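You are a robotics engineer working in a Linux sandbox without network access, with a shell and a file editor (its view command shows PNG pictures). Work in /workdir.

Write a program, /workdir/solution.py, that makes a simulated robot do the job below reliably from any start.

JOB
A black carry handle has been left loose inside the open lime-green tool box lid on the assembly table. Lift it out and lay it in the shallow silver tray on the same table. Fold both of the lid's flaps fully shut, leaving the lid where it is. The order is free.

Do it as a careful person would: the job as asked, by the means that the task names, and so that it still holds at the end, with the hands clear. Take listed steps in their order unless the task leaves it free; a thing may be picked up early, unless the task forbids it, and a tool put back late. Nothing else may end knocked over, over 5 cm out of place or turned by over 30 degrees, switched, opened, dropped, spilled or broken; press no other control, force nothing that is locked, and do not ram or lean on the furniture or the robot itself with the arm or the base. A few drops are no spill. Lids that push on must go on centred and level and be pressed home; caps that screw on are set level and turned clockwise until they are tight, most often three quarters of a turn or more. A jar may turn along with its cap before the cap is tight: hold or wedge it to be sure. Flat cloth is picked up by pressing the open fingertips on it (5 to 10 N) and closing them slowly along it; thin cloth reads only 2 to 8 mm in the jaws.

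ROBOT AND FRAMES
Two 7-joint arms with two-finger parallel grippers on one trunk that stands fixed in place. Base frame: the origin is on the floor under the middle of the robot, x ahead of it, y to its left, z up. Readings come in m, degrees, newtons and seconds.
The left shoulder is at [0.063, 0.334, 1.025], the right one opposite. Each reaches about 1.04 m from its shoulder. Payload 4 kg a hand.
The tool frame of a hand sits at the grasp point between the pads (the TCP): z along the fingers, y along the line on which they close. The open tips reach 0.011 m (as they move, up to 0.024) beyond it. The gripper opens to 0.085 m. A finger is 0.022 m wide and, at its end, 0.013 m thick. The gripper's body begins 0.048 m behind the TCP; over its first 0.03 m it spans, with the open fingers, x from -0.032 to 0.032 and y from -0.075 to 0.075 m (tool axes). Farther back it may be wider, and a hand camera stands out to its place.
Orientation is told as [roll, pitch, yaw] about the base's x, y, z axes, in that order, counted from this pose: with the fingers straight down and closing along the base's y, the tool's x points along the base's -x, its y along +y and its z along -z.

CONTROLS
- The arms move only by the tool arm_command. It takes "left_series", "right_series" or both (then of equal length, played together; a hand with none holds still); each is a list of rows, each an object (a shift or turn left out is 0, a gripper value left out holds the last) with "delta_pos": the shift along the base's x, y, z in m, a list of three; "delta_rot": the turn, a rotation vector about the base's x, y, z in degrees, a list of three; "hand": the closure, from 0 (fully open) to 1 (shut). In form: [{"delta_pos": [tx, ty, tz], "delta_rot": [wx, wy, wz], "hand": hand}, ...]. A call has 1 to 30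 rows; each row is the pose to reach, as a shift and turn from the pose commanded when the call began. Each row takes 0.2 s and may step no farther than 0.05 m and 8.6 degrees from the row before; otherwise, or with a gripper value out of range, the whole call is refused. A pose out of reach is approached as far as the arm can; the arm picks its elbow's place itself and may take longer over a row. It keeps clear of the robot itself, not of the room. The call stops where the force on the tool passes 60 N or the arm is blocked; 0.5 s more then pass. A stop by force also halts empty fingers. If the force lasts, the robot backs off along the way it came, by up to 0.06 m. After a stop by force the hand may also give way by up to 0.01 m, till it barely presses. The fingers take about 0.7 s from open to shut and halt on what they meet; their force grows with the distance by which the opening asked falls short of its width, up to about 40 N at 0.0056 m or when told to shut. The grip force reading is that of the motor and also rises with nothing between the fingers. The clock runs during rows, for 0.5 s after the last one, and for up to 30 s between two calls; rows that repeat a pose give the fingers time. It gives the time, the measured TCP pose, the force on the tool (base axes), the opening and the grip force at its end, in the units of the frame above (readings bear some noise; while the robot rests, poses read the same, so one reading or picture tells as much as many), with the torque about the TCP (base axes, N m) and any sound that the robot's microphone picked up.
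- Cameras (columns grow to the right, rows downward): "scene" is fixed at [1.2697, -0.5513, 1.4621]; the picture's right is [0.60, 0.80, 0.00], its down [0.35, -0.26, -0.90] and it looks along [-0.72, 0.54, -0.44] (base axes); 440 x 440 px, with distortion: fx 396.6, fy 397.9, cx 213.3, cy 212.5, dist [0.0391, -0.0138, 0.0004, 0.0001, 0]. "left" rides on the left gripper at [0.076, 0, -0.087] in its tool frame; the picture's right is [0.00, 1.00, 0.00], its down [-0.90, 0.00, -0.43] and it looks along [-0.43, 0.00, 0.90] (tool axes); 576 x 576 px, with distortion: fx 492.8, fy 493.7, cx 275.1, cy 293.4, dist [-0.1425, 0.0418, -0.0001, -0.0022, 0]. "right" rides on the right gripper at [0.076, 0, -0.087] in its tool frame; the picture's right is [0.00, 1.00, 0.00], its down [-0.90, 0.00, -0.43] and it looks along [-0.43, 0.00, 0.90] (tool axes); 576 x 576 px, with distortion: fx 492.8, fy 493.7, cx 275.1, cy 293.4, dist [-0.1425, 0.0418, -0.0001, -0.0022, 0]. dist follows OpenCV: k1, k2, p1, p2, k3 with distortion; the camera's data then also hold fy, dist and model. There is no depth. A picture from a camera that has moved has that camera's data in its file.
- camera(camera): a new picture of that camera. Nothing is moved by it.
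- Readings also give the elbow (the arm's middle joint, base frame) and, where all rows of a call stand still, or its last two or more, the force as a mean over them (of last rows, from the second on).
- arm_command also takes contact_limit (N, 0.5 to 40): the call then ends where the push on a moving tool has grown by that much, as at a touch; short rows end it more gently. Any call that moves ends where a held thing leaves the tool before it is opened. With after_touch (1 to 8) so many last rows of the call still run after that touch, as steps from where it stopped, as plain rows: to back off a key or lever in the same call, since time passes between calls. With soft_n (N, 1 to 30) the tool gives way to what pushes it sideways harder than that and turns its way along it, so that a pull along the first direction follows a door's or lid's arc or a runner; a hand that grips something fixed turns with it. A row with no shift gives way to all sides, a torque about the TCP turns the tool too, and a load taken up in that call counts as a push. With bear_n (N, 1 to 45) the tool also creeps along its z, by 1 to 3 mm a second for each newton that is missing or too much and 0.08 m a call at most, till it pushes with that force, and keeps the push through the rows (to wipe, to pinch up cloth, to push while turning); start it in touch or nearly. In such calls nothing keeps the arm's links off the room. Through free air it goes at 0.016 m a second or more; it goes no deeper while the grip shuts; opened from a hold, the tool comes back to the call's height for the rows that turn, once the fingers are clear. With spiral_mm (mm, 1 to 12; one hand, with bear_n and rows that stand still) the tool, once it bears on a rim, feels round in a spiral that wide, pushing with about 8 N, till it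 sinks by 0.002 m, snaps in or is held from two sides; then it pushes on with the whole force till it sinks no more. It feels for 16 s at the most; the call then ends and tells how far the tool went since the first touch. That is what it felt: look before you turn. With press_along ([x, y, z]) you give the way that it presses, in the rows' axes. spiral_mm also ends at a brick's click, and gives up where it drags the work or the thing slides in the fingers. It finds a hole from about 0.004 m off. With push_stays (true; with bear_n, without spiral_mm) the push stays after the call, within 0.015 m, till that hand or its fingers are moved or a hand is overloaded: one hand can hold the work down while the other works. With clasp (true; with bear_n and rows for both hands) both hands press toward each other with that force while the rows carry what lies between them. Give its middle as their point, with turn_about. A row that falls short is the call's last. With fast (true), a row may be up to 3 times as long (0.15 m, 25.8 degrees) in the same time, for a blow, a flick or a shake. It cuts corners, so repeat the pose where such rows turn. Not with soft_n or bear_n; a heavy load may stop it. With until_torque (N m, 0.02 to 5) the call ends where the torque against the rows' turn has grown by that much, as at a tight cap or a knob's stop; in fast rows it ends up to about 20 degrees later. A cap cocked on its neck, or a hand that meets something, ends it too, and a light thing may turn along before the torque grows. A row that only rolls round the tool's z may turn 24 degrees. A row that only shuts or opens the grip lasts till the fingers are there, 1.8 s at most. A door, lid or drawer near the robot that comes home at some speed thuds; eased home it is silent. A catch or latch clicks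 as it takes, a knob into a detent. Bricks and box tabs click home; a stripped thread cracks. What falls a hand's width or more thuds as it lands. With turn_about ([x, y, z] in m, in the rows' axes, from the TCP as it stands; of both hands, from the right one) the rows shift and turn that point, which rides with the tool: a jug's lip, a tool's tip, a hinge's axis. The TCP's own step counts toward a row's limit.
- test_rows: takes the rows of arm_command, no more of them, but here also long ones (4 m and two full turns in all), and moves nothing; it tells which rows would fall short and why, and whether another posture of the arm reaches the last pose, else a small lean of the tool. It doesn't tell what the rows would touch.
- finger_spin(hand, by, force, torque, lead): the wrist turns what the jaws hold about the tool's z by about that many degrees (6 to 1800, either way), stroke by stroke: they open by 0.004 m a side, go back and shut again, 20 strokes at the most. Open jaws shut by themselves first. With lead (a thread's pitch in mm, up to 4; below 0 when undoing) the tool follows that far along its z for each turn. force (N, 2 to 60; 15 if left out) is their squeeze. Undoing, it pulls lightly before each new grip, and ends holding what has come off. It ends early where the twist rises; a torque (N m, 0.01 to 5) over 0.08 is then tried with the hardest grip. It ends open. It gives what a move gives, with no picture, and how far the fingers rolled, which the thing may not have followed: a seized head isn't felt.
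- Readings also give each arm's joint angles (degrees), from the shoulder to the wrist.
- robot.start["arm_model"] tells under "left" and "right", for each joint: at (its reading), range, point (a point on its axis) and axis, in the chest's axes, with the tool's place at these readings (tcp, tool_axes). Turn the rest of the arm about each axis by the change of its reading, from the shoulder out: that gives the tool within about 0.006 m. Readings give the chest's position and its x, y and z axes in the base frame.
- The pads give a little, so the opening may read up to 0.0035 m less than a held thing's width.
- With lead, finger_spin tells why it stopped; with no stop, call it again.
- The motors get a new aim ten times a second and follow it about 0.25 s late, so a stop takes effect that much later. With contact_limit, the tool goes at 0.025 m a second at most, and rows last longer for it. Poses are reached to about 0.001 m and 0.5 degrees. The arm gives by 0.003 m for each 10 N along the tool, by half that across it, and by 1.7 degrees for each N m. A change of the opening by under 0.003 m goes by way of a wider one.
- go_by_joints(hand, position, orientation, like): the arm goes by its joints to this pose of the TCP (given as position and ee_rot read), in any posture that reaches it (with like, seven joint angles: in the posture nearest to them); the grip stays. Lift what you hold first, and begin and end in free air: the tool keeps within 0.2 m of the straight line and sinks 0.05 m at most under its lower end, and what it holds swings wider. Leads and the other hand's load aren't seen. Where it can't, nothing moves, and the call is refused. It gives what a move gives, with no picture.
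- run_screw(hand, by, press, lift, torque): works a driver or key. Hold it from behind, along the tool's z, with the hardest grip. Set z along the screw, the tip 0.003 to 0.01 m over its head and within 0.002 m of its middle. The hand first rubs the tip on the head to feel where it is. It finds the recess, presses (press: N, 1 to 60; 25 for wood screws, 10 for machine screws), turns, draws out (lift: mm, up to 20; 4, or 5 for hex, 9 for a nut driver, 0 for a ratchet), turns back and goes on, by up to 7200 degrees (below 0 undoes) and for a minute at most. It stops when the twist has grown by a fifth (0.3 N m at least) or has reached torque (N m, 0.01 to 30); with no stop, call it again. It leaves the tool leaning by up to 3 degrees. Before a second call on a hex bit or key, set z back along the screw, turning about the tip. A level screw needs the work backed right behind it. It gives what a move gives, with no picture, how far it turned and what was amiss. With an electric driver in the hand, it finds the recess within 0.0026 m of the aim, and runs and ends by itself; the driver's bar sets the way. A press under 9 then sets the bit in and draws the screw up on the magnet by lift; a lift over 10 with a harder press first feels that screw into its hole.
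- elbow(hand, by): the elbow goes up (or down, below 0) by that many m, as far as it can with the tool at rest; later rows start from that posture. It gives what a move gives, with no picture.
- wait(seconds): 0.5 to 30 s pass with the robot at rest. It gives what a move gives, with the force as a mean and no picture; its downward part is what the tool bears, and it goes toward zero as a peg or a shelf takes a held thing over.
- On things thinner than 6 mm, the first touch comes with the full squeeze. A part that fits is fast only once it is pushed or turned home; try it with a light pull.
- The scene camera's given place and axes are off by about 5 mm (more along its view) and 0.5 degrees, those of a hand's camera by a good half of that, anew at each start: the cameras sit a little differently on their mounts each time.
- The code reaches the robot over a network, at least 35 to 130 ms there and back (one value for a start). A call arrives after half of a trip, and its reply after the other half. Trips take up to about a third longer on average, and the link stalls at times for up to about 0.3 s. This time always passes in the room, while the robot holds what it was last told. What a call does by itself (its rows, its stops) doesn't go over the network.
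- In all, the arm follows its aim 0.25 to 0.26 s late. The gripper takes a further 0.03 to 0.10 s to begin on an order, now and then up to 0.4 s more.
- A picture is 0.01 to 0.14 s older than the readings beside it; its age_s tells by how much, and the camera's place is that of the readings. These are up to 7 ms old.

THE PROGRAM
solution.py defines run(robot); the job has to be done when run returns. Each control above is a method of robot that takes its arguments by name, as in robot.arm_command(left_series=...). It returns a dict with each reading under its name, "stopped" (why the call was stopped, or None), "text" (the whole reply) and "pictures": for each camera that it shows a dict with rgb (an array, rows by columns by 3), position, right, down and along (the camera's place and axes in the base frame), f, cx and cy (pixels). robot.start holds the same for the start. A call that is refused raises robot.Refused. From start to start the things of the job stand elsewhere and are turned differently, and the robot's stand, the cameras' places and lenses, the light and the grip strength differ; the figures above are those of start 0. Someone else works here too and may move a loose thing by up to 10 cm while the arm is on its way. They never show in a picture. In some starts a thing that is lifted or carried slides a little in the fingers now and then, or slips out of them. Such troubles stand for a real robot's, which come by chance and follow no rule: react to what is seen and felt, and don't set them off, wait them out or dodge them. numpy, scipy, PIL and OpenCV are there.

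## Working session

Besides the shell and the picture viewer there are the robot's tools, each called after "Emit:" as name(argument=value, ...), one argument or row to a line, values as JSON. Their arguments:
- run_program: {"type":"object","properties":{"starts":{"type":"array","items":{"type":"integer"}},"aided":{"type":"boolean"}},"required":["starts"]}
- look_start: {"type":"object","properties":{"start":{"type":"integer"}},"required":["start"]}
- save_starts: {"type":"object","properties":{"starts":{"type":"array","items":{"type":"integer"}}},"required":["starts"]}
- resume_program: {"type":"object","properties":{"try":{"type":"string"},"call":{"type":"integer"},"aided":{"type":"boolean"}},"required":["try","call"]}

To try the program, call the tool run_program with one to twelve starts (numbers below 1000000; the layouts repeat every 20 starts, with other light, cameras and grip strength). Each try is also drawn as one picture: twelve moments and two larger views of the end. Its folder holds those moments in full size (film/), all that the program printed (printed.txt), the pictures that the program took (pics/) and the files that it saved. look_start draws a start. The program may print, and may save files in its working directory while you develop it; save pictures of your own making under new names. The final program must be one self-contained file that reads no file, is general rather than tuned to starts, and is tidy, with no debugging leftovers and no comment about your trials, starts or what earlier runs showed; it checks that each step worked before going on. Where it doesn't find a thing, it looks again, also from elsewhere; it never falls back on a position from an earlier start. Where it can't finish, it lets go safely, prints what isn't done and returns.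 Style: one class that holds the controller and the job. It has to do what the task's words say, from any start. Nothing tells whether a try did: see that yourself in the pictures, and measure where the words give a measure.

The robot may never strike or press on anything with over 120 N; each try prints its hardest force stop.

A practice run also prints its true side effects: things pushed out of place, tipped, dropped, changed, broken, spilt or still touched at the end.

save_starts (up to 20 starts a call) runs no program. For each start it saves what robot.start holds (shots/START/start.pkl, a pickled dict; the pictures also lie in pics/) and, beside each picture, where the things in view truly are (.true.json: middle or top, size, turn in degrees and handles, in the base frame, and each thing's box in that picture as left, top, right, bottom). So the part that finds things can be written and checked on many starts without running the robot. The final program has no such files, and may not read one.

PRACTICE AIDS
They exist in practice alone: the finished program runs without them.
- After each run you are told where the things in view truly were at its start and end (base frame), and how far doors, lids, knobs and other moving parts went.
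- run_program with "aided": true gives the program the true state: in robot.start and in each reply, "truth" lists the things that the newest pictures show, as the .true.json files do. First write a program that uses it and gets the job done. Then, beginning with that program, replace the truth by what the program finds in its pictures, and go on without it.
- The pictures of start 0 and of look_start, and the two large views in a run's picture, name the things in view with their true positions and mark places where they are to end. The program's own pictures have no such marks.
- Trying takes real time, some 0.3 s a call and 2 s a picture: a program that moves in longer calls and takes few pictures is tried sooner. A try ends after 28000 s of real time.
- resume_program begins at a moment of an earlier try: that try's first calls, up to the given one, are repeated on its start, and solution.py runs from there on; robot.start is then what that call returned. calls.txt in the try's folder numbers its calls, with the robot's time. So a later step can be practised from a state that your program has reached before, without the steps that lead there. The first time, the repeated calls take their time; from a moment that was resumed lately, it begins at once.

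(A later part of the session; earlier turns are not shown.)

```bash
cd /workdir; ./an 067; cd dev; python3 t67.py | grep ^067
```

```text
174 Dr (-0.13,0.30,0.87) Dl SLIP (-0.23,0.71,0.87) (-0.13,0.80,0.87) OK t=214.5  
175 doubt nopick#24 (-0.07,0.10,0.97) drag#43 (-0.08,0.08,0.97) Dr (-0.14,0.45,0.86) drag#97 posture#101 (-0.13,0.46,0.86) doubt drag#115 (-0.13,0.46,0.86) drag#134 posture#138 (-0.15,0.48,0.86) FAIL t=817.6  Stopped: the handle is not to be seen.
176 doubt nopick#24 (-0.04,0.11,0.97) drag#43 (-0.04,0.08,0.97) SLIP Dr (-0.04,0.08,0.96) Dr (-0.01,0.38,0.86) SLIP (-0.07,0.36,0.87) SLIP (-0.08,0.36,0.87) SLIP (-0.08,0.36,0.87) Dl (-0.12,0.26,0.86) (-0.16,0.31,0.86) Dl (-0.11,0.37,0.86) Dl (-0.17,0.72,0.86) Dl (-0.08,0.80,0.87) (-0.03,0.87,0.88) OK t=835.5  
177 doubt nopick#24 (-0.05,0.10,0.97) drag#42 (-0.05,0.08,0.97) Dr (-0.15,0.22,0.87) SLIP (-0.15,0.27,0.86) Dl (-0.07,0.59,0.87) Dl (0.04,0.70,0.88) OK t=360.1  
178 SLIP Dr (-0.05,0.08,0.96) SLIP Dr (-0.05,0.06,0.96) SLIP Dr (-0.04,0.06,0.96) Dr (-0.05,0.06,0.97) doubt nopick#108 (-0.05,0.06,0.97) Dr (0.07,0.25,0.90) Dl (0.11,0.30,0.89) (0.11,0.30,0.89) FAIL t=681.8  Stopped: there is no room to grip the handle.
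179 Dr (-0.16,0.30,0.86) Dl (-0.27,0.71,0.86) (-0.06,0.62,0.87) OK t=236.6  
180 Dr (-0.16,0.24,0.87) Dl (-0.24,0.43,1.04) doubt nopick#62 (-0.24,0.43,1.04) Dl (-0.22,0.67,0.86) Dl (-0.24,0.67,0.86) SLIP (-0.26,0.63,0.87) Dl (-0.19,0.72,0.87) (-0.08,0.87,0.88) OK t=492.7  
181 Dr (-0.16,0.27,0.87) SLIP Dl (-0.04,0.24,0.90) Dl (-0.12,0.21,0.87) Dl (-0.09,0.46,0.86) drag#109 posture#112 (-0.09,0.46,0.86) drag#127 posture#130 (-0.11,0.44,0.87) Dl (-0.06,0.34,0.86) Dl (-0.10,0.32,0.86) (-0.22,0.74,0.87) OK t=652.3  
182 SLIP (-0.06,0.07,0.97) Dr (-0.05,0.08,0.97) Dr (-0.06,0.36,0.87) Dl (-0.17,0.32,0.86) Dl (-0.20,0.27,0.86) Dl (-0.21,0.32,0.86) Dl (-0.08,0.29,0.86) posture#204 (-0.29,0.63,0.87) OK t=622.2  
183 Dr (-0.11,0.29,0.87) Dl (-0.20,0.76,0.87) Dl (0.06,0.86,0.88) OK t=257.9  
067_start176 up-1.0 across 14 SLIP -> -0.0829, 0.3624, 0.871, 179.9, 0.1, 4.1
067_start176 up-1.0 across 18 SLIP -> -0.0754, 0.3631, 0.8712, -179.8, 0.0, 4.0
067_start176 up-1.0 across 14 DROP -> -0.1197, 0.2587, 0.8635, 89.8, 0.0, 151.5
067_start176 up-1.0 across 2 -> -0.032, 0.8741, 0.8751, 179.9, 0.0, 173.7
067_start177 up-1.0 Y 28 SLIP -> -0.1548, 0.2682, 0.8634, 89.9, 0.1, -0.6
067_start177 up-1.0 across 2 DROP -> 0.0367, 0.6974, 0.875, -179.9, -0.0, -3.3
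067_start178 up-0.0 across 8 SLIP DROP -> -0.0496, 0.0583, 0.9624, -90.2, 0.0, 0.8
067_start178 up-1.0 Y 24 nopick -> -0.0492, 0.0648, 0.97, -180.0, 0.0, 167.4
067_start178 up-1.0 Y 24 DROP -> 0.0724, 0.2521, 0.8955, 90.1, 0.1, 47.4
067_start178 up-0.0 across 20 DROP -> 0.1105, 0.3004, 0.8895, 90.2, 17.2, 75.9
067_start180 up-1.0 Y 4 DROP -> -0.2405, 0.4318, 1.0428, 84.0, -1.9, 135.0
067_start180 up0.1 across 1 nopick -> -0.2407, 0.4319, 1.0428, 81.5, -1.6, 135.2
067_start180 up0.1 across 2 DROP -> -0.2172, 0.6729, 0.8635, 89.7, -0.1, 123.4
067_start180 up-1.0 Y 7 DROP -> -0.1908, 0.716, 0.8712, 180.0, 0.0, -0.6
067_start180 up-1.0 Y 16 -> -0.0783, 0.8669, 0.875, 180.0, -0.0, 153.1
067_start181 up-1.0 Y 28 DROP -> -0.0883, 0.4603, 0.8635, -89.9, 0.1, 138.3
067_start181 up-1.0 across 11 DROP -> -0.0629, 0.3362, 0.8636, -89.9, 0.1, -1.6
067_start183 up-1.0 Y 12 DROP -> -0.2007, 0.7611, 0.871, -180.0, -0.0, 53.9
067_start183 up-1.0 Y 20 DROP -> 0.0615, 0.8622, 0.875, -180.0, 0.0, 132.2
```

```bash
cd /workdir; ./lg 067 175 | cut -c1-220 | sed -n '/DROP/,$p' | grep -v "find_tray\|shift_clear"; echo; ./lg 067 181 | cut -c1-220 | sed -n '/#9[0-9] /,/#140/p' | grep -v "find_tray\|shift_clear" | head -30
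```

```text
DROP right at P[-0.1612,0.2503,1.0851,-5.3,-0.5,0.1]
#63 v19 travel(right,T[-0.16,0.306,0.942,0,0,19]) -> False 
#63 v19 deliver -> [0.528,-0.024,0.87] 
#72 v22 fit_any_way_up -> (P[-0.0351,0.1492,0.98,-152.0,-0.2,179.8],0.293) 
#74 v23 fit_any_way_up -> (P[-0.108,0.1421,0.9654,170.6,-1.5,1.0],0.305) 
#80 v25 fit_any_way_up -> (P[-0.0326,0.1275,0.9585,-90.0,0,-0.9],0.492) 
#82 v26 fit_any_way_up -> (P[-0.0922,0.1522,0.966,0.0,0.0,-0.1],0.360) 
#87 v28 find_handle -> P[-0.1395,0.45,0.8635,90.0,0.0,13.3] q=0.62 TRUE [-0.1386,0.4501,0.864] yaw 103.0 tilt 94 [29s]
#87 v28 plan_transfer  [14s]
better_places n=10 best=23.4 [12s]
#87 v28 tow -> False 
  dragplan n=31 T[-0.133,0.422,0.901,-81,-8,47] T[-0.115,0.425,0.901,-81,-8,47] T[-0.17,0.366,0.902,-79,-10,41]
   #95 t=287.8 left stop=F T[-0.133,0.421,0.9,-81,-9,47] F=[-0.3,0.6,0.1]
#97 v29 drag -> True 
way_out 3
#101 v29 take_posture 
#108 v32 find_handle -> P[-0.1338,0.4639,0.8635,90.0,0.1,13.5] q=0.61 TRUE [-0.1336,0.4641,0.864] yaw 103.0 tilt 94
#108 v32 plan_transfer  [11s]
better_places n=12 best=27.1 [11s]
#108 v32 tow -> False 
#108 v32 drag -> False 
#108 v32 tow -> False 
  dragplan n=31 T[-0.189,0.418,0.9,-80,28,46] T[-0.208,0.411,0.9,-80,28,46] T[-0.174,0.356,0.902,-78,25,30]
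#115 v33 confirm_handle q=0.53 TRUE [-0.1336,0.4641,0.864] yaw 103.0 tilt 94
#115 v33 drag -> True 
#125 v36 find_handle -> P[-0.1342,0.464,0.8635,90.0,0.0,13.5] q=0.63 TRUE [-0.1336,0.4641,0.864] yaw 103.0 tilt 94
#125 v36 plan_transfer  [11s]
better_places n=11 best=27.1 [11s]
#125 v36 drag -> False 
#125 v36 tow -> False 
  dragplan n=29 T[-0.189,0.418,0.9,-80,28,46] T[-0.208,0.411,0.9,-80,28,46] T[-0.175,0.356,0.902,-78,25,30]
   #132 t=458.0 right stop=F T[-0.189,0.418,0.9,-80,28,46] F=[1.2,-0.3,1.0]
#134 v36 drag -> True 
#138 v36 take_posture 
#145 v39 find_handle -> P[-0.1476,0.4765,0.8635,90.0,0.1,12.8] q=0.54 TRUE [-0.1466,0.4751,0.864] yaw 96.0 tilt 94
#145 v39 plan_transfer  [13s]
better_places n=5 best=29.9
#145 v39 drag -> False 
#145 v39 tow -> False  [10s]
#145 v39 drag -> False 
#145 v39 tow -> False 
#151 v41 find_lid [ 0.6907 -0.2787] 0.00 (90.530,87.900) TRUE [ 0.691 -0.28 ] 91.1 87.9
   #157 t=564.0 right stop=None ['heard: thud'] T[-0.004,0.03,1.014,0,-12,33] F=[0.4,-0.1,0.6]
#167 v43 find_lid [ 0.6913 -0.2767] -0.03 (0.001,88.438) TRUE [ 0.691 -0.279] -0.0 87.8
   #177 t=615.6 right stop=F T[-0.033,-0.048,1.015,0,-10,0] F=[-1.1,-0.7,0.1]
#185 v46 fit_any_way_up -> (P[-0.1095,0.2149,0.8783,89.0,0.6,-1.1],0.171) 
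#187 v47 fit_any_way_up -> (P[-0.1376,0.4694,0.8756,165.4,0.9,14.0],0.246) 
#191 v49 fit_any_way_up -> (P[-0.1122,0.2117,0.8721,104.1,0.6,-0.8],0.132) 
#193 v50 fit_any_way_up -> (P[-0.1167,0.4641,0.8738,-143.8,-0.8,12.6],0.361) 
#199 v53 fit_any_way_up -> (P[-0.4737,0.4505,0.8278,-128.8,56.1,137.7],0.272) 
   #200 t=680.3 left stop=None ["left hand out of reach,approached as far as the arm can: row 7 (row 7: the arm would meet the robot's body; short by 0.009 m and 2.0 degrees)"] T[-0.52,0.345
#201 v54 fit_any_way_up -> (P[-0.8637,0.0955,0.021,0.0,0.0,89.9],0.251) 
#205 v56 fit_any_way_up -> (P[-0.148,0.4763,0.8635,90.0,0,12.7],0.450) 
#213 v59 fit_any_way_up -> (P[0.019,0.1528,0.993,-25.9,0,-0.3],0.331) 
#215 v60 fit_any_way_up -> (P[-0.0251,0.1455,0.9837,177.4,-0.9,179.4],0.236) 
#222 v63 fit_any_way_up -> (P[-0.0811,0.7519,0.875,180.0,0.0,106.7],0.254) 
#227 v65 fit_any_way_up -> (P[-0.2155,-0.0453,0.966,0,0.0,83.4],0.166) 
#233 v68 fit_any_way_up -> (P[0.2348,-0.0187,0.899,0,0.0,89.6],0.330) 
#235 v69 fit_any_way_up -> (P[0.232,0.0691,0.8915,90.0,0,89.9],0.275) 
#241 v72 fit_any_way_up -> (P[0.0006,-0.148,0.9657,0,0.0,-0.2],0.407) 
RESULT FAIL drops left 5
end t=817.6 calls=243 undone=['handle'] cpu=380

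   #91 t=281.0 left stop=None ['heard: thud,thud'] T[-0.183,0.319,1.066,0,-7,-28] F=[-0.1,1.2,0.7]
DROP left at P[-0.103,0.3083,1.038,179.7,-11.8,5.9]
#93 v24 travel(left,T[-0.075,0.676,0.941,21,-4,-29]) -> False 
#93 v24 deliver -> [0.594,0.04,0.87] 
#100 v27 find_handle -> P[-0.0883,0.4603,0.8635,-89.9,0.1,138.3] q=0.67 TRUE [-0.0877,0.4604,0.865] yaw 58.0 tilt 94
#100 v27 plan_transfer  [10s]
better_places n=12 best=30.9
#100 v27 tow -> False 
  dragplan n=31 T[-0.054,0.401,0.901,-27,-33,47] T[-0.056,0.399,0.901,-27,-33,46] T[-0.096,0.354,0.903,-35,-24,31]
   #107 t=340.2 left stop=F T[-0.053,0.4,0.897,-27,-33,47] F=[-0.4,0.1,0.5]
#109 v28 drag -> True 
#112 v28 take_posture 
#119 v31 find_handle -> P[-0.0908,0.4586,0.8635,-89.9,0.0,139.9] q=0.79 TRUE [-0.0907,0.4584,0.864] yaw 57.0 tilt 94
#119 v31 plan_transfer  [12s]
better_places n=10 best=29.4
  dragplan n=31 T[-0.055,0.4,0.901,-26,-32,48] T[-0.056,0.399,0.901,-26,-32,47] T[-0.095,0.352,0.903,-33,-24,31]
   #125 t=410.7 left stop=F T[-0.055,0.4,0.897,-26,-32,47] F=[0.2,-0.5,0.4]
#127 v32 drag -> True 
#130 v32 take_posture 
#137 v35 find_handle -> P[-0.1081,0.4361,0.871,179.9,0,145.7] q=0.82 TRUE [-0.1078,0.4365,0.871] yaw 56.0 tilt 180
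#137 v35 plan_transfer -> {hand=left grasp=T[-0.046,0.379,0.902,-125,-8,31] o=0.048 w=0.024 grip_cost=16.611 place=T[-0.3,0.716,0.906,106,-22,-24] to_tray=True cost=16.611}  [15s]
better_places n=0 best=99.0
way_out 5
DROP left at P[-0.0856,0.3736,1.1772,-122.9,11.4,-119.0]
#151 v37 travel(left,T[-0.056,0.718,0.945,106,-22,-24]) -> False  [10s]
#151 v37 deliver -> [0.612,0.097,0.87]  [11s]
#158 v40 find_handle -> P[-0.0629,0.3362,0.8636,-89.9,0.1,-1.6] q=0.64 TRUE [-0.0629,0.3364,0.864] yaw -92.0 tilt 94
#158 v40 plan_transfer -> {hand=left grasp=T[-0.065,0.347,0.883,-2,-8,8] o=0.042 w=0.018 grip_cost=5.219 place=T[-0.225,0.746,0.89,23,-2,15] to_tray=True cost=6.149} 
DROP left at P[-0.0911,0.3141,0.9904,-90.0,-4.9,-2.1]
#171 v42 travel(left,T[-0.006,0.786,0.937,23,-2,15]) -> False 
```

```bash
cd /workdir; ls; ls dev; wc -l dev/job.py solution.py; cat lg; cat an
```

```text
__pycache__
an
base.py
dev
ex1.py
ex10.py
ex11.py
ex12.py
ex2.py
ex3.py
ex4.py
ex5.py
ex6.py
ex7.py
ex8.py
ex9.py
geo.py
lg
mont.py
pics
runs
shots
solution.py
start0
truth.py
v
b1.py
b10.py
b11.py
b12.py
b13.py
b14.py
b2.py
b3.py
b4.py
b5.py
b6.py
b7.py
b8.py
b9.py
core.py
ctx.py
dbg.py
dg.py
drop.py
e.py
e1.py
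e43.py
e44.py
e45.py
e46.py
e47.py
e48.py
e49.py
e50.py
e51.py
e52.py
e53.py
e55.py
e56.py
e60.py
e61.py
e62.py
e63.py
e64.py
e65.py
ed.py
f1.txt
f2.txt
fake.py
job.py
job_016.py
job_022.py
job_031.py
job_042.py
job_043.py
job_044.py
job_051.py
job_058.py
job_063.py
job_064.py
job_065.py
lidset.py
mk.sh
old.py
sheet.py
slips.py
slot.py
t1.py
t10.py
t11.py
t12.py
t13.py
t2.py
t20.py
t21.py
t22.py
t23.py
t24.py
t25.py
t26.py
t27.py
t28.py
t29.py
t3.py
t30.py
t31.py
t32.py
t33.py
t34.out
t34.py
t35.py
t36.py
t37.py
t38.py
t39.py
t4.py
t40.py
t41.py
t42.out
t42.py
t43.py
t44.py
t45.py
t46.py
t47.py
t5.py
t53.py
t54.py
t6.py
t60.py
t61.py
t62.py
t63.py
t64.py
t65.py
t66.py
t67.py
t7.py
t8.py
t9.py
trays.json
viz.py
  1315 dev/job.py
  1433 solution.py
  2748 total
#!/bin/sh
grep -v "spot_handle\|set_opening\|track_tray.*True\|pick -> True\|^   #1 t\|confirm_handle -> P\|flap_is_shut.*True\|T\[-0.03.,.*0.05.,.*1.01.,.*0,.*-10,.*0\]" runs/$1_start$2/log.txt | sed 's/, /,/g; s/-0\.0,/0,/g; s/opening=/o=/; s/width=/w=/; s/ \[[0-9]s\]//; s/the force on the tool  \[\]/F/; s/ -> None / /' | cut -c1-190
#!/usr/bin/env python3
"""an RUN: one line per start with drops, landings and anomalies"""
import sys,glob,re
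for f in sorted(glob.glob(f'/workdir/runs/{sys.argv[1]}_start*/log.txt')):
    out=[]
    for l in open(f):
        n=re.match(r'\s*#(\d+)',l); n=n.group(1) if n else ''
        if l.startswith('DROP'): out.append('D'+l[5])
        elif 'held thing left' in l: out.append('SLIP')
        elif 'find_handle' in l:
            p=eval(re.search(r'P(\[[^\]]*\])',l).group(1)); t=re.search(r'TRUE (\[[^\]]*\])',l); e=0
            if t: t=eval(t.group(1)); e=max(abs(a-b) for a,b in zip(p,t))
            out.append('(%.2f,%.2f,%.2f%s)'%(*p[:3],' ERR%.3f'%e if e>0.004 else ''))
        elif 'pick -> False' in l: out.append('nopick#'+n)
        elif 'drag -> True' in l: out.append('drag#'+n)
        elif 'tow -> True' in l: out.append('tow#'+n)
        elif 'confirm_handle -> None' in l: out.append('doubt')
        elif 'take_posture' in l: out.append('posture#'+n)
        elif 'look_at' in l: out.append('nolook#'+n)
        elif 'flap_is_shut' in l and 'False' in l: out.append('NOTSHUT#'+n)
        elif 'stop=' in l and 'stop=the force' not in l and 'stop=None' not in l: out.append(l.strip()[:70])
        elif l.startswith('RESULT'): out.append(l.split()[1])
        elif l.startswith('end'): out.append(l.split()[1]+' '+l.split('undone=')[1].split(' cpu')[0]*('RESULT' not in open(f).read()))
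    print(f.split('_start')[1][:-8],' '.join(out[1:]), open(f[:-7]+'printed.txt').read().strip().replace('Done.',''))
```

```bash
cd /workdir; sed -n 1,330p dev/job.py
```

```text
"""Lay the carry handle from the tool box lid in the tray, then fold the lid's flaps shut.

The lid, the handle and the tray are found by fitting their outlines to pictures of the hand
cameras. Grasps and paths are chosen for their clearance from a box model of the work station,
which is anchored to the lid. What one hand cannot bring to the tray, it lays on the table for
the other. Lengths are in metres, angles in degrees, and poses are 4 x 4 matrices.
"""
import functools
import itertools

import cv2
import numpy as np
from scipy.optimize import minimize
from scipy.spatial.distance import cdist
from scipy.spatial.transform import Rotation

X, Y, Z = np.eye(3)

# The robot.
FINGERS_DOWN = np.diag([-1.0, 1.0, -1.0])
CAMERA_OUTWARD = np.diag([1.0, -1.0, -1.0])
LOOKING_DOWN = np.transpose([-Y, -X, -Z])
SHOULDERS = {'left': (0.063, 0.334, 1.025), 'right': (0.063, -0.334, 1.025)}
UPPER_ARM, FOREARM, WRIST = 0.42, 0.314, 0.3095
ELBOW_UP = [0, 15, 0, 70, 0, 80, 0]
PARKING = {'left': (0.45, 0.42, 1.27, 0, -25, 0), 'right': (0.47, -0.30, 1.27, 0, -30, 0)}
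FULL_OPEN = 0.085
PAD_PROFILE = [(0.011, -0.0265), (0.011, 0.006), (0.0103, 0.0085), (0.0085, 0.0103), (0.006, 0.011)]
PADS = [np.array([(sign * x, side * y, z) for x, z in PAD_PROFILE for sign in (-1, 1) for y in (0.0427, 0.0495)])
        for side in (-1, 1)]
FOCAL, IMAGE_SIZE = 480.0, 640

# The station, as boxes (x0, x1, y0, y1, z0, z1) in a frame on the floor under the lid's middle.
TABLE_TOP, TABLE_EDGE = 0.85, -0.45
HINGE_Y, HINGE_Z, TAB_RADIUS, SHUT_FLAP_TOP = 0.124, 0.986, 0.101, 0.992
DIVIDER_Y, DIVIDER_TOP = 0.0325, 0.981
LID_BOXES = [
    (-0.209, 0.209, -0.125, 0.125, 0.940, 0.949),  # floor
    (-0.209, 0.209, -0.034, 0.034, 0.940, 0.955),  # floor of the middle channel
    (-0.209, -0.183, -0.125, 0.125, 0.945, 0.989), (0.183, 0.209, -0.125, 0.125, 0.945, 0.989),  # end rims
]
LID_BOXES_EITHER_SIDE = [
    (-0.183, 0.183, 0.119, 0.130, 0.945, 0.986),  # side wall
    (-0.183, 0.183, 0.031, 0.034, 0.945, DIVIDER_TOP),  # divider
    (0.057, 0.061, 0.034, 0.118, 0.945, 0.974),  # cross wall
    (-0.096, -0.076, 0.014, 0.031, 0.945, 0.966), (0.076, 0.096, 0.014, 0.031, 0.945, 0.966),  # clips
]
FLAP_BOXES = [(-0.18, 0.18, 0, 0.09, -0.002, 0.007), (-0.021, 0.021, 0.08, TAB_RADIUS, 0, 0.007)]
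STATION_BOXES = [
    (TABLE_EDGE, 0.295, -0.314, 1.40, 0.75, TABLE_TOP),
    (-0.29, 0.29, -0.20, 0.197, 0.85, 0.878),  # fixture's base plate
    (-0.227, 0.227, -0.148, 0.148, 0.878, 0.945),  # nest
    (-0.011, 0.24, 0.194, 0.278, 0.85, 0.882), (0.04, 0.065, 0.255, 0.43, 0.87, 0.96),  # sensor bracket
    (0.215, 0.245, 0.155, 0.185, 0.878, 1.015),  # sensor post
    (-0.395, -0.36, 0.28, 0.325, 0.85, 0.895), (-0.345, -0.315, 0.32, 0.37, 0.85, 0.90),  # fittings
    (-0.358, -0.276, 0.377, 0.532, 0.85, 0.995), (0.14, 0.25, 0.41, 0.584, 0.85, 1.03),  # near press: columns
    (-0.405, -0.278, 0.357, 0.55, 0.85, 0.862), (-0.36, -0.243, 0.366, 0.542, 0.995, 1.03),  # foot, cap
    (-0.243, 0.14, 0.406, 0.502, 0.995, 1.03), (-0.137, 0.094, 0.44, 0.558, 0.995, 1.03),  # beam
    (-0.12, 0.095, 0.44, 0.55, 0.922, 0.995), (-0.056, 0.016, 0.452, 0.53, 1.03, 1.135),  # ram, cylinder
    (-0.125, -0.102, 0.478, 0.505, 1.03, 1.116), (0.058, 0.085, 0.478, 0.505, 1.03, 1.116),  # guides
    (-0.05, 0.02, 0.39, 0.452, 1.03, 1.125), (-0.13, -0.11, 0.49, 0.515, 0.85, 0.93),  # valves, spring pin
    (-0.36, -0.25, 0.93, 1.10, 0.85, 1.03), (0.13, 0.25, 0.93, 1.10, 0.85, 1.03),  # far press: columns
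    (-0.25, 0.13, 0.955, 1.05, 0.995, 1.03), (-0.137, 0.111, 0.892, 1.01, 0.995, 1.03),  # beam
    (-0.125, 0.11, 0.915, 1.01, 0.922, 0.995), (-0.05, 0.035, 0.915, 1.00, 1.03, 1.135),  # ram, cylinder
    (-0.115, 0.10, 0.94, 0.97, 1.03, 1.116),  # guides
]
STATION_BOXES_EITHER_SIDE = [
    (-0.265, 0.16, 0.163, 0.185, 0.972, 0.998), (-0.275, -0.26, 0.09, 0.20, 0.91, 1.02),  # closing rod, its disc
    (-0.39, -0.283, 0.04, 0.205, 0.85, 0.975), (-0.39, -0.283, 0.205, 0.235, 0.85, 0.93),  # its drive
    (0.15, 0.175, 0.165, 0.205, 0.878, 1.015),  # sensor post
]
LID_PLAY = 0.012
PRESS_LINES = (0.49, 0.97)
HANDOVER_SPOTS = list(itertools.product((-0.16, -0.19, -0.13), (0.31, 0.295, 0.325)))
TRAY_SEARCH = [(-0.15, 0.745), (-0.30, 0.75), (0.02, 0.74), (-0.20, 0.95), (-0.20, 0.32)]
HANDLE_SEARCH = [(-0.06, 0.07), (-0.16, 0.28), (-0.15, 0.74), (-0.06, -0.07), (0.10, 0.07), (-0.05, 0.22),
                 (-0.30, 0.20), (0.10, 0.32), (-0.22, 0.48), (-0.32, 0.66), (0.05, 0.70), (-0.06, -0.22)]

# The tray.
TRAY_HALF, TRAY_FLOOR, TRAY_RIM = (0.112, 0.057), 0.854, 0.866

# The handle: x along the bar, z from the feet to the bar.
BAR_SECTION = [(0.0117, 0.007), (0.0117, 0.0166), (0.009, 0.0193), (0.009, 0.0042)]
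LEG_PROFILE = [(0.0617, 0.005), (0.073, -0.021), (0.090, -0.021), (0.0937, -0.0173), (0.084, 0.0114), (0.075, 0.0163)]
HANDLE_PARTS = (
    [np.array([(x, side * y, z) for x in (-0.0707, 0.0707) for side in (-1, 1) for y, z in BAR_SECTION])]
    + [np.array([(end * x, y, z) for x, z in LEG_PROFILE for y in (-0.0105, 0.0105)]) for end in (-1, 1)])
HANDLE_BOXES = [(-0.084, 0.084, -0.0132, 0.0132, 0.005, 0.021),
                (-0.094, -0.066, -0.0135, 0.0135, -0.021, 0.012), (0.066, 0.094, -0.0135, 0.0135, -0.021, 0.012)]
HANDLE_POINTS = np.array([point for box in HANDLE_BOXES for point in itertools.product(box[:2], box[2:4], box[4:])])
BAR_MIDDLE, BAR_BOX = np.array([0, 0, 0.0135]), (-0.0707, 0.0707, -0.0117, 0.0117, 0.0055, 0.0193)
LEG_MIDDLE, LEG_SLANT, LEG_BOX = (0.0774, 0, -0.004), 22, (-0.0109, 0.0109, -0.0105, 0.0105, -0.014, 0.014)
# Places to grip it: middle, half section (two vectors), cost, and whether it has to lie on its back for that.
GRIP_SITES = [((x, 0, 0.0135), (0.0132 * Y, 0.0075 * Z), cost, False)
              for x, cost in ((0, 0), (-0.03, 1.5), (0.03, 1.5), (-0.056, 7), (0.056, 7))]
for _end in (-1, 1):
    _along, _across = np.array([(_end * 0.375, 0, -0.927), (_end * 0.927, 0, 0.375)]) * 0.0105
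    GRIP_SITES += [((_end * 0.079, 0, -0.011), (0.0105 * Y, _across), 5, False),
                   ((_end * 0.079, 0, -0.011), (_across, _along), 5, True),
                   ((_end * 0.081, 0, -0.011), (0.0135 * Y, 0.01 * Z), 7, True)]
# How far the fingertips may reach over it. The deeper, the farther it can slide without falling.
GRIP_DEPTHS, DEPTH_COSTS = (0.006, 0.009, 0.013, 0.018, 0.022, 0.027, 0.033), (10, 7.2, 5.2, 3.2, 1.8, 0.7, 0)
# Places to drag it by, each with the range of its z axis's upward part in which that place is uppermost.
DRAG_SITES = [((x, 0, 0.0135), -1, 1) for x in (0, -0.035, 0.035)]
DRAG_SITES += [((x, 0, 0.0135), -0.5, 1) for x in (-0.065, 0.065)]
DRAG_SITES += [((x, 0, -0.0135), -1, 0.5) for x in (-0.081, 0.081)]
# Level shifts, along and across the bar, that may bring it into the open.
SHIFTS = np.array([(length * np.cos(angle), length * np.sin(angle), 0)
                   for length in (0.008, 0.014, 0.024, 0.038, 0.07, 0.11) for angle in np.radians(range(0, 360, 45))])
STANDOFF = 0.05


def frame(position=(0, 0, 0), axes=np.eye(3)):
    position, axes = np.asarray(position, float), np.asarray(axes, float)
    result = np.zeros(np.broadcast_shapes(position.shape[:-1], axes.shape[:-2]) + (4, 4))
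    result[..., :3, :3], result[..., :3, 3], result[..., 3, 3] = axes, position, 1
    return result


def turn(axis, degrees=1.0):
    vector = np.asarray(axis, float) * np.radians(degrees)[..., None]
    return Rotation.from_rotvec(vector.reshape(-1, 3)).as_matrix().reshape(vector.shape + (3,))


def placed(pose, points):
    return np.asarray(points, float) @ pose[..., :3, :3].swapaxes(-1, -2) + pose[..., None, :3, 3]


def unit(vectors):
    return vectors / np.maximum(np.linalg.norm(vectors, axis=-1, keepdims=True), 1e-9)


def angle_between(a, b):
    return np.degrees(np.arccos(np.clip((unit(a) * unit(b)).sum(axis=-1), -1, 1)))


def heading(pose):
    return np.degrees(np.arctan2(pose[1, 0], pose[0, 0]))


def grid(*ranges):
    """Every combination of the given values, one flat array for each."""
    return [values.ravel() for values in np.meshgrid(*ranges, indexing='ij')]


def coordinates(tool):
    """A tool pose as position, yaw, pitch and roll. Lines in these never pass the wrist's stop."""
    return np.r_[tool[:3, 3], Rotation.from_matrix(tool[:3, :3] @ CAMERA_OUTWARD).as_euler('zyx', degrees=True)]


def tool_at(values):
    values = np.asarray(values, float)
    turned = Rotation.from_euler('zyx', values[..., 3:], degrees=True).as_matrix()
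    return frame(values[..., :3], turned @ CAMERA_OUTWARD)


def line_through(points, step):
    """Evenly spaced coordinates along the given ones, and the length; a degree counts as 5 mm."""
    points = np.array(points, float)
    moves = np.diff(points, axis=0)
    lengths = np.maximum(np.linalg.norm(moves[:, :3], axis=1), 0.005 * np.abs(moves[:, 3:]).sum(axis=1))
    along = np.r_[0, np.cumsum(lengths)]
    stations = np.linspace(0, along[-1], int(along[-1] / step) + 2)
    return np.transpose([np.interp(stations, along, column) for column in points.T]), along[-1]


def corners(box):
    return np.array(list(itertools.product(box[0:2], box[2:4], box[4:6])), float)


def mirrored(boxes):
    return list(boxes) + [(x0, x1, -y1, -y0, z0, z1) for x0, x1, y0, y1, z0, z1 in boxes]


def solids(pose, boxes):
    """Boxes given in the frame of a pose, as their own middle poses and half sizes."""
    boxes = np.asarray(boxes, float)
    poses = pose[..., None, :, :] @ frame((boxes[..., 1::2] + boxes[..., 0::2]) / 2)
    return poses, np.broadcast_to((boxes[..., 1::2] - boxes[..., 0::2]) / 2, poses.shape[:-2] + (3,))


def joined(groups):
    return np.concatenate([g[0] for g in groups], axis=-3), np.concatenate([g[1] for g in groups], axis=-2)


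def least_gap(moving, fixed, far):
    """For each set of moving solids its distance from the fixed ones (by separating axes), up to far."""
    (poses, halves), (fixed_poses, fixed_halves) = moving, fixed
    gaps, radii = np.full(len(poses), far), np.linalg.norm(halves, axis=-1)
    for fixed_pose, fixed_half in zip(fixed_poses, fixed_halves):
        middles = (poses[..., :3, 3] - fixed_pose[:3, 3]) @ fixed_pose[:3, :3]
        rough = np.linalg.norm(np.maximum(np.abs(middles) - fixed_half, 0), axis=-1) - radii
        near = np.nonzero(rough < far)
        if not len(near[0]):
            continue
        own = poses[near][:, :3, :3].swapaxes(1, 2) @ fixed_pose[:3, :3]
        crossed = np.cross(own[:, :, None], np.eye(3)).reshape(-1, 9, 3)
        axes = unit(np.concatenate([own, np.broadcast_to(np.eye(3), own.shape), crossed + 1e-6], axis=1))
        apart = (np.abs(axes @ middles[near][..., None]) - np.abs(axes @ own.swapaxes(1, 2)) @ halves[near][..., None])
        np.minimum.at(gaps, near[0], (apart[..., 0] - np.abs(axes) @ fixed_half).max(axis=1))
    return gaps


def cheapest(costs, extra_cost, batch):
    """Index and total of the cheapest candidate. The dear, never negative extra cost is worked out only as needed."""
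    best, total, order = None, np.inf, np.argsort(costs)
    for start in range(0, len(order), batch):
        chosen = order[start:start + batch]
        chosen = chosen[costs[chosen] < total]
        if not len(chosen):
            break
        totals = costs[chosen] + extra_cost(chosen)
        if totals.min() < total:
            best, total = chosen[np.argmin(totals)], totals.min()
    return best, total


def tightness(gaps, wanted):
    """The cost of a gap that is narrower than wanted; without a gap it is infinite."""
    return np.where(gaps > 0, 8 * np.maximum(1 - gaps / wanted, 0) ** 2, np.inf)


def fingertip(width):
    """How far the fingertips reach beyond the TCP at an opening."""
    return np.sqrt(0.05715 ** 2 - (np.asarray(width) / 2 - 0.0049) ** 2) - 0.032


def gripper_boxes(width):
    """The hand in its tool frame: fingers, knuckles and links first, then body, camera and wrist."""
    half = np.asarray(width, float) / 2
    knuckle = np.interp(2 * half, [0, 0.028, 0.04, 0.07, 0.085], [-0.0025, -0.0085, -0.0126, -0.0265, -0.039])
    boxes = mirrored([(-0.011, 0.011, half, half + 0.0135, -0.04, fingertip(width)),
                      (-0.014, 0.014, half + 0.026, half + 0.032, knuckle - 0.02, knuckle),
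                      (-0.014, 0.014, half + 0.026, half + 0.0375, knuckle - 0.02, knuckle - 0.006)])
    boxes += [(-0.0195, 0.0195, -half - 0.028, half + 0.028, -0.08, np.minimum(-0.019, knuckle - 0.006)),
              (-0.032, 0.032, -0.04, 0.04, -0.08, -0.048), (-0.052, 0.052, -0.052, 0.052, -0.17, -0.079),
              (0.04, 0.10, -0.035, 0.035, -0.125, -0.068), (0, 0.076, -0.057, 0.057, -0.175, -0.125),
              (-0.045, 0.045, -0.045, 0.045, -0.29, -0.17), (-0.06, 0.06, -0.06, 0.06, -0.37, -0.29)]
    return np.stack([np.stack(np.broadcast_arrays(half, *box)[1:], axis=-1) for box in boxes], axis=-2)


def strain(hand, tools):
    """How far poses lie beyond the arm's comfortable reach, bend and twist; below zero within them."""
    fingers = tools[..., :3, 2]
    wrist = tools[..., :3, 3] - WRIST * fingers - SHOULDERS[hand]
    span, outward = np.linalg.norm(wrist, axis=-1, keepdims=True), unit(wrist)
    to_elbow = (UPPER_ARM ** 2 - FOREARM ** 2 + span ** 2) / (2 * span)
    rise = np.sqrt(np.maximum(UPPER_ARM ** 2 - to_elbow ** 2, 0))
    forearm = wrist - to_elbow * outward - rise * unit(Z - outward * outward[..., 2:])
    across = forearm - fingers * (forearm * fingers).sum(axis=-1, keepdims=True)
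    return np.max([(span[..., 0] - 0.712) / 0.1, (0.3 - span[..., 0]) / 0.1,
                   (angle_between(forearm, fingers) - 111) / 50, (angle_between(fingers, -Z) - 58) / 50,
                   (angle_between(across, tools[..., :3, 0]) - 135) / 50,
                   (angle_between(tools[..., :3, 0] * (1, 1, 0), X) - 150) / 50], axis=0)


def strain_cost(hand, tools):
    strains = strain(hand, tools)
    return np.where(strains > 0, np.inf, 5 * np.maximum(strains + 0.15, 0))


def flap_frame(side, angle):
    """The frame of a flap: x along its hinge, y toward its tab, z out of its outer face."""
    return frame((0, side * HINGE_Y, HINGE_Z), turn(X, -side * angle) @ np.diag([-side, -side, 1]))


def lid_parts(values):
    """The lid as convex parts, from its x, y, yaw and the angles of its left and right flap."""
    parts = [corners((-0.2075, 0.2075, -0.125, 0.125, 0.95, 0.988)),
             corners((-0.18, 0.18, -0.1285, 0.1285, 0.95, 0.984))]
    for side, angle in ((1, values[3]), (-1, values[4])):
        profile = ((-0.176, 0), (0.176, 0), (0.176, 0.088), (-0.155, 0.088), (-0.176, 0.067))
        plate = [(-side * x, y, z) for x, y in profile for z in (-0.002, 0.0055)]
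        tab = corners((-0.02, 0.02, 0.08, 0.099, 0.002, 0.006))
        parts += [placed(flap_frame(side, angle), part) for part in (plate, tab)]
    return [placed(frame((values[0], values[1], 0), turn(Z, values[2])), part) for part in parts]


def resting(spots, roll, pitch=0.0):
    """Poses of the handle that touch the given poses of a floor, rolled about the bar and tilted."""
    axes = turn(Y, pitch) @ turn(X, roll)
    return spots @ frame(-(axes[..., 2, :] @ HANDLE_POINTS.T).min(axis=-1)[..., None] * Z, axes)


def same_place(earlier, handle):
    """Whether two sightings show the handle's ends at the same places."""
    ends = np.outer((-0.08, 0.08), X)
    return earlier is not None and cdist(placed(earlier, ends), placed(handle, ends)).min(axis=1).max() < 0.007


def project(view, points):
    local = (np.asarray(points) - view['camera'][:3, 3]) @ view['camera'][:3, :3]
    return FOCAL * local[..., :2] / np.maximum(local[..., 2:], 0.01) + IMAGE_SIZE / 2


def on_plane(view, pixel, height):
    ray = view['camera'][:3, :3] @ np.r_[(np.asarray(pixel) - IMAGE_SIZE / 2) / FOCAL, 1]
    return view['camera'][:3, 3] + ray * (height - view['camera'][2, 3]) / ray[2]


def sample(image, pixels):
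    pixels = np.asarray(pixels, np.float32)
    if not pixels.size:
        return np.zeros(pixels.shape[:-1], np.float32)
    return cv2.remap(image, pixels[..., 0], pixels[..., 1], cv2.INTER_LINEAR)


def silhouette(view, parts):
    mask = np.zeros((IMAGE_SIZE, IMAGE_SIZE), np.uint8)
    for part in parts:
        cv2.fillConvexPoly(mask, cv2.convexHull(np.int32(project(view, part) * 16)), 1, shift=4)
    return mask.astype(np.float32)


def hidden(eyes, points, screens):
    """Whether the lines of sight to the points pass through one of the solids."""
    poses, halves = screens
    eyes, points = np.broadcast_arrays(eyes, points + 0.006 * unit(eyes - points))
    start, end = (placed(np.linalg.inv(poses), p) for p in (eyes, points))
    with np.errstate(divide='ignore', invalid='ignore'):
        low, high = np.sort([(sign * halves[:, None] - start) / (end - start) for sign in (-1, 1)], axis=0)
    return (np.maximum(low.max(axis=-1), 0) < np.minimum(high.min(axis=-1), 1)).any(axis=0)


def outline(view, parts, screens):
    """Visible points on the outline of convex parts, as weights of their vertices, and outward normals."""
    vertices = np.vstack(parts)
    flat, pick = project(view, vertices), np.eye(len(vertices))
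    weights, normals, start = [], [], 0
    for part in parts:
```

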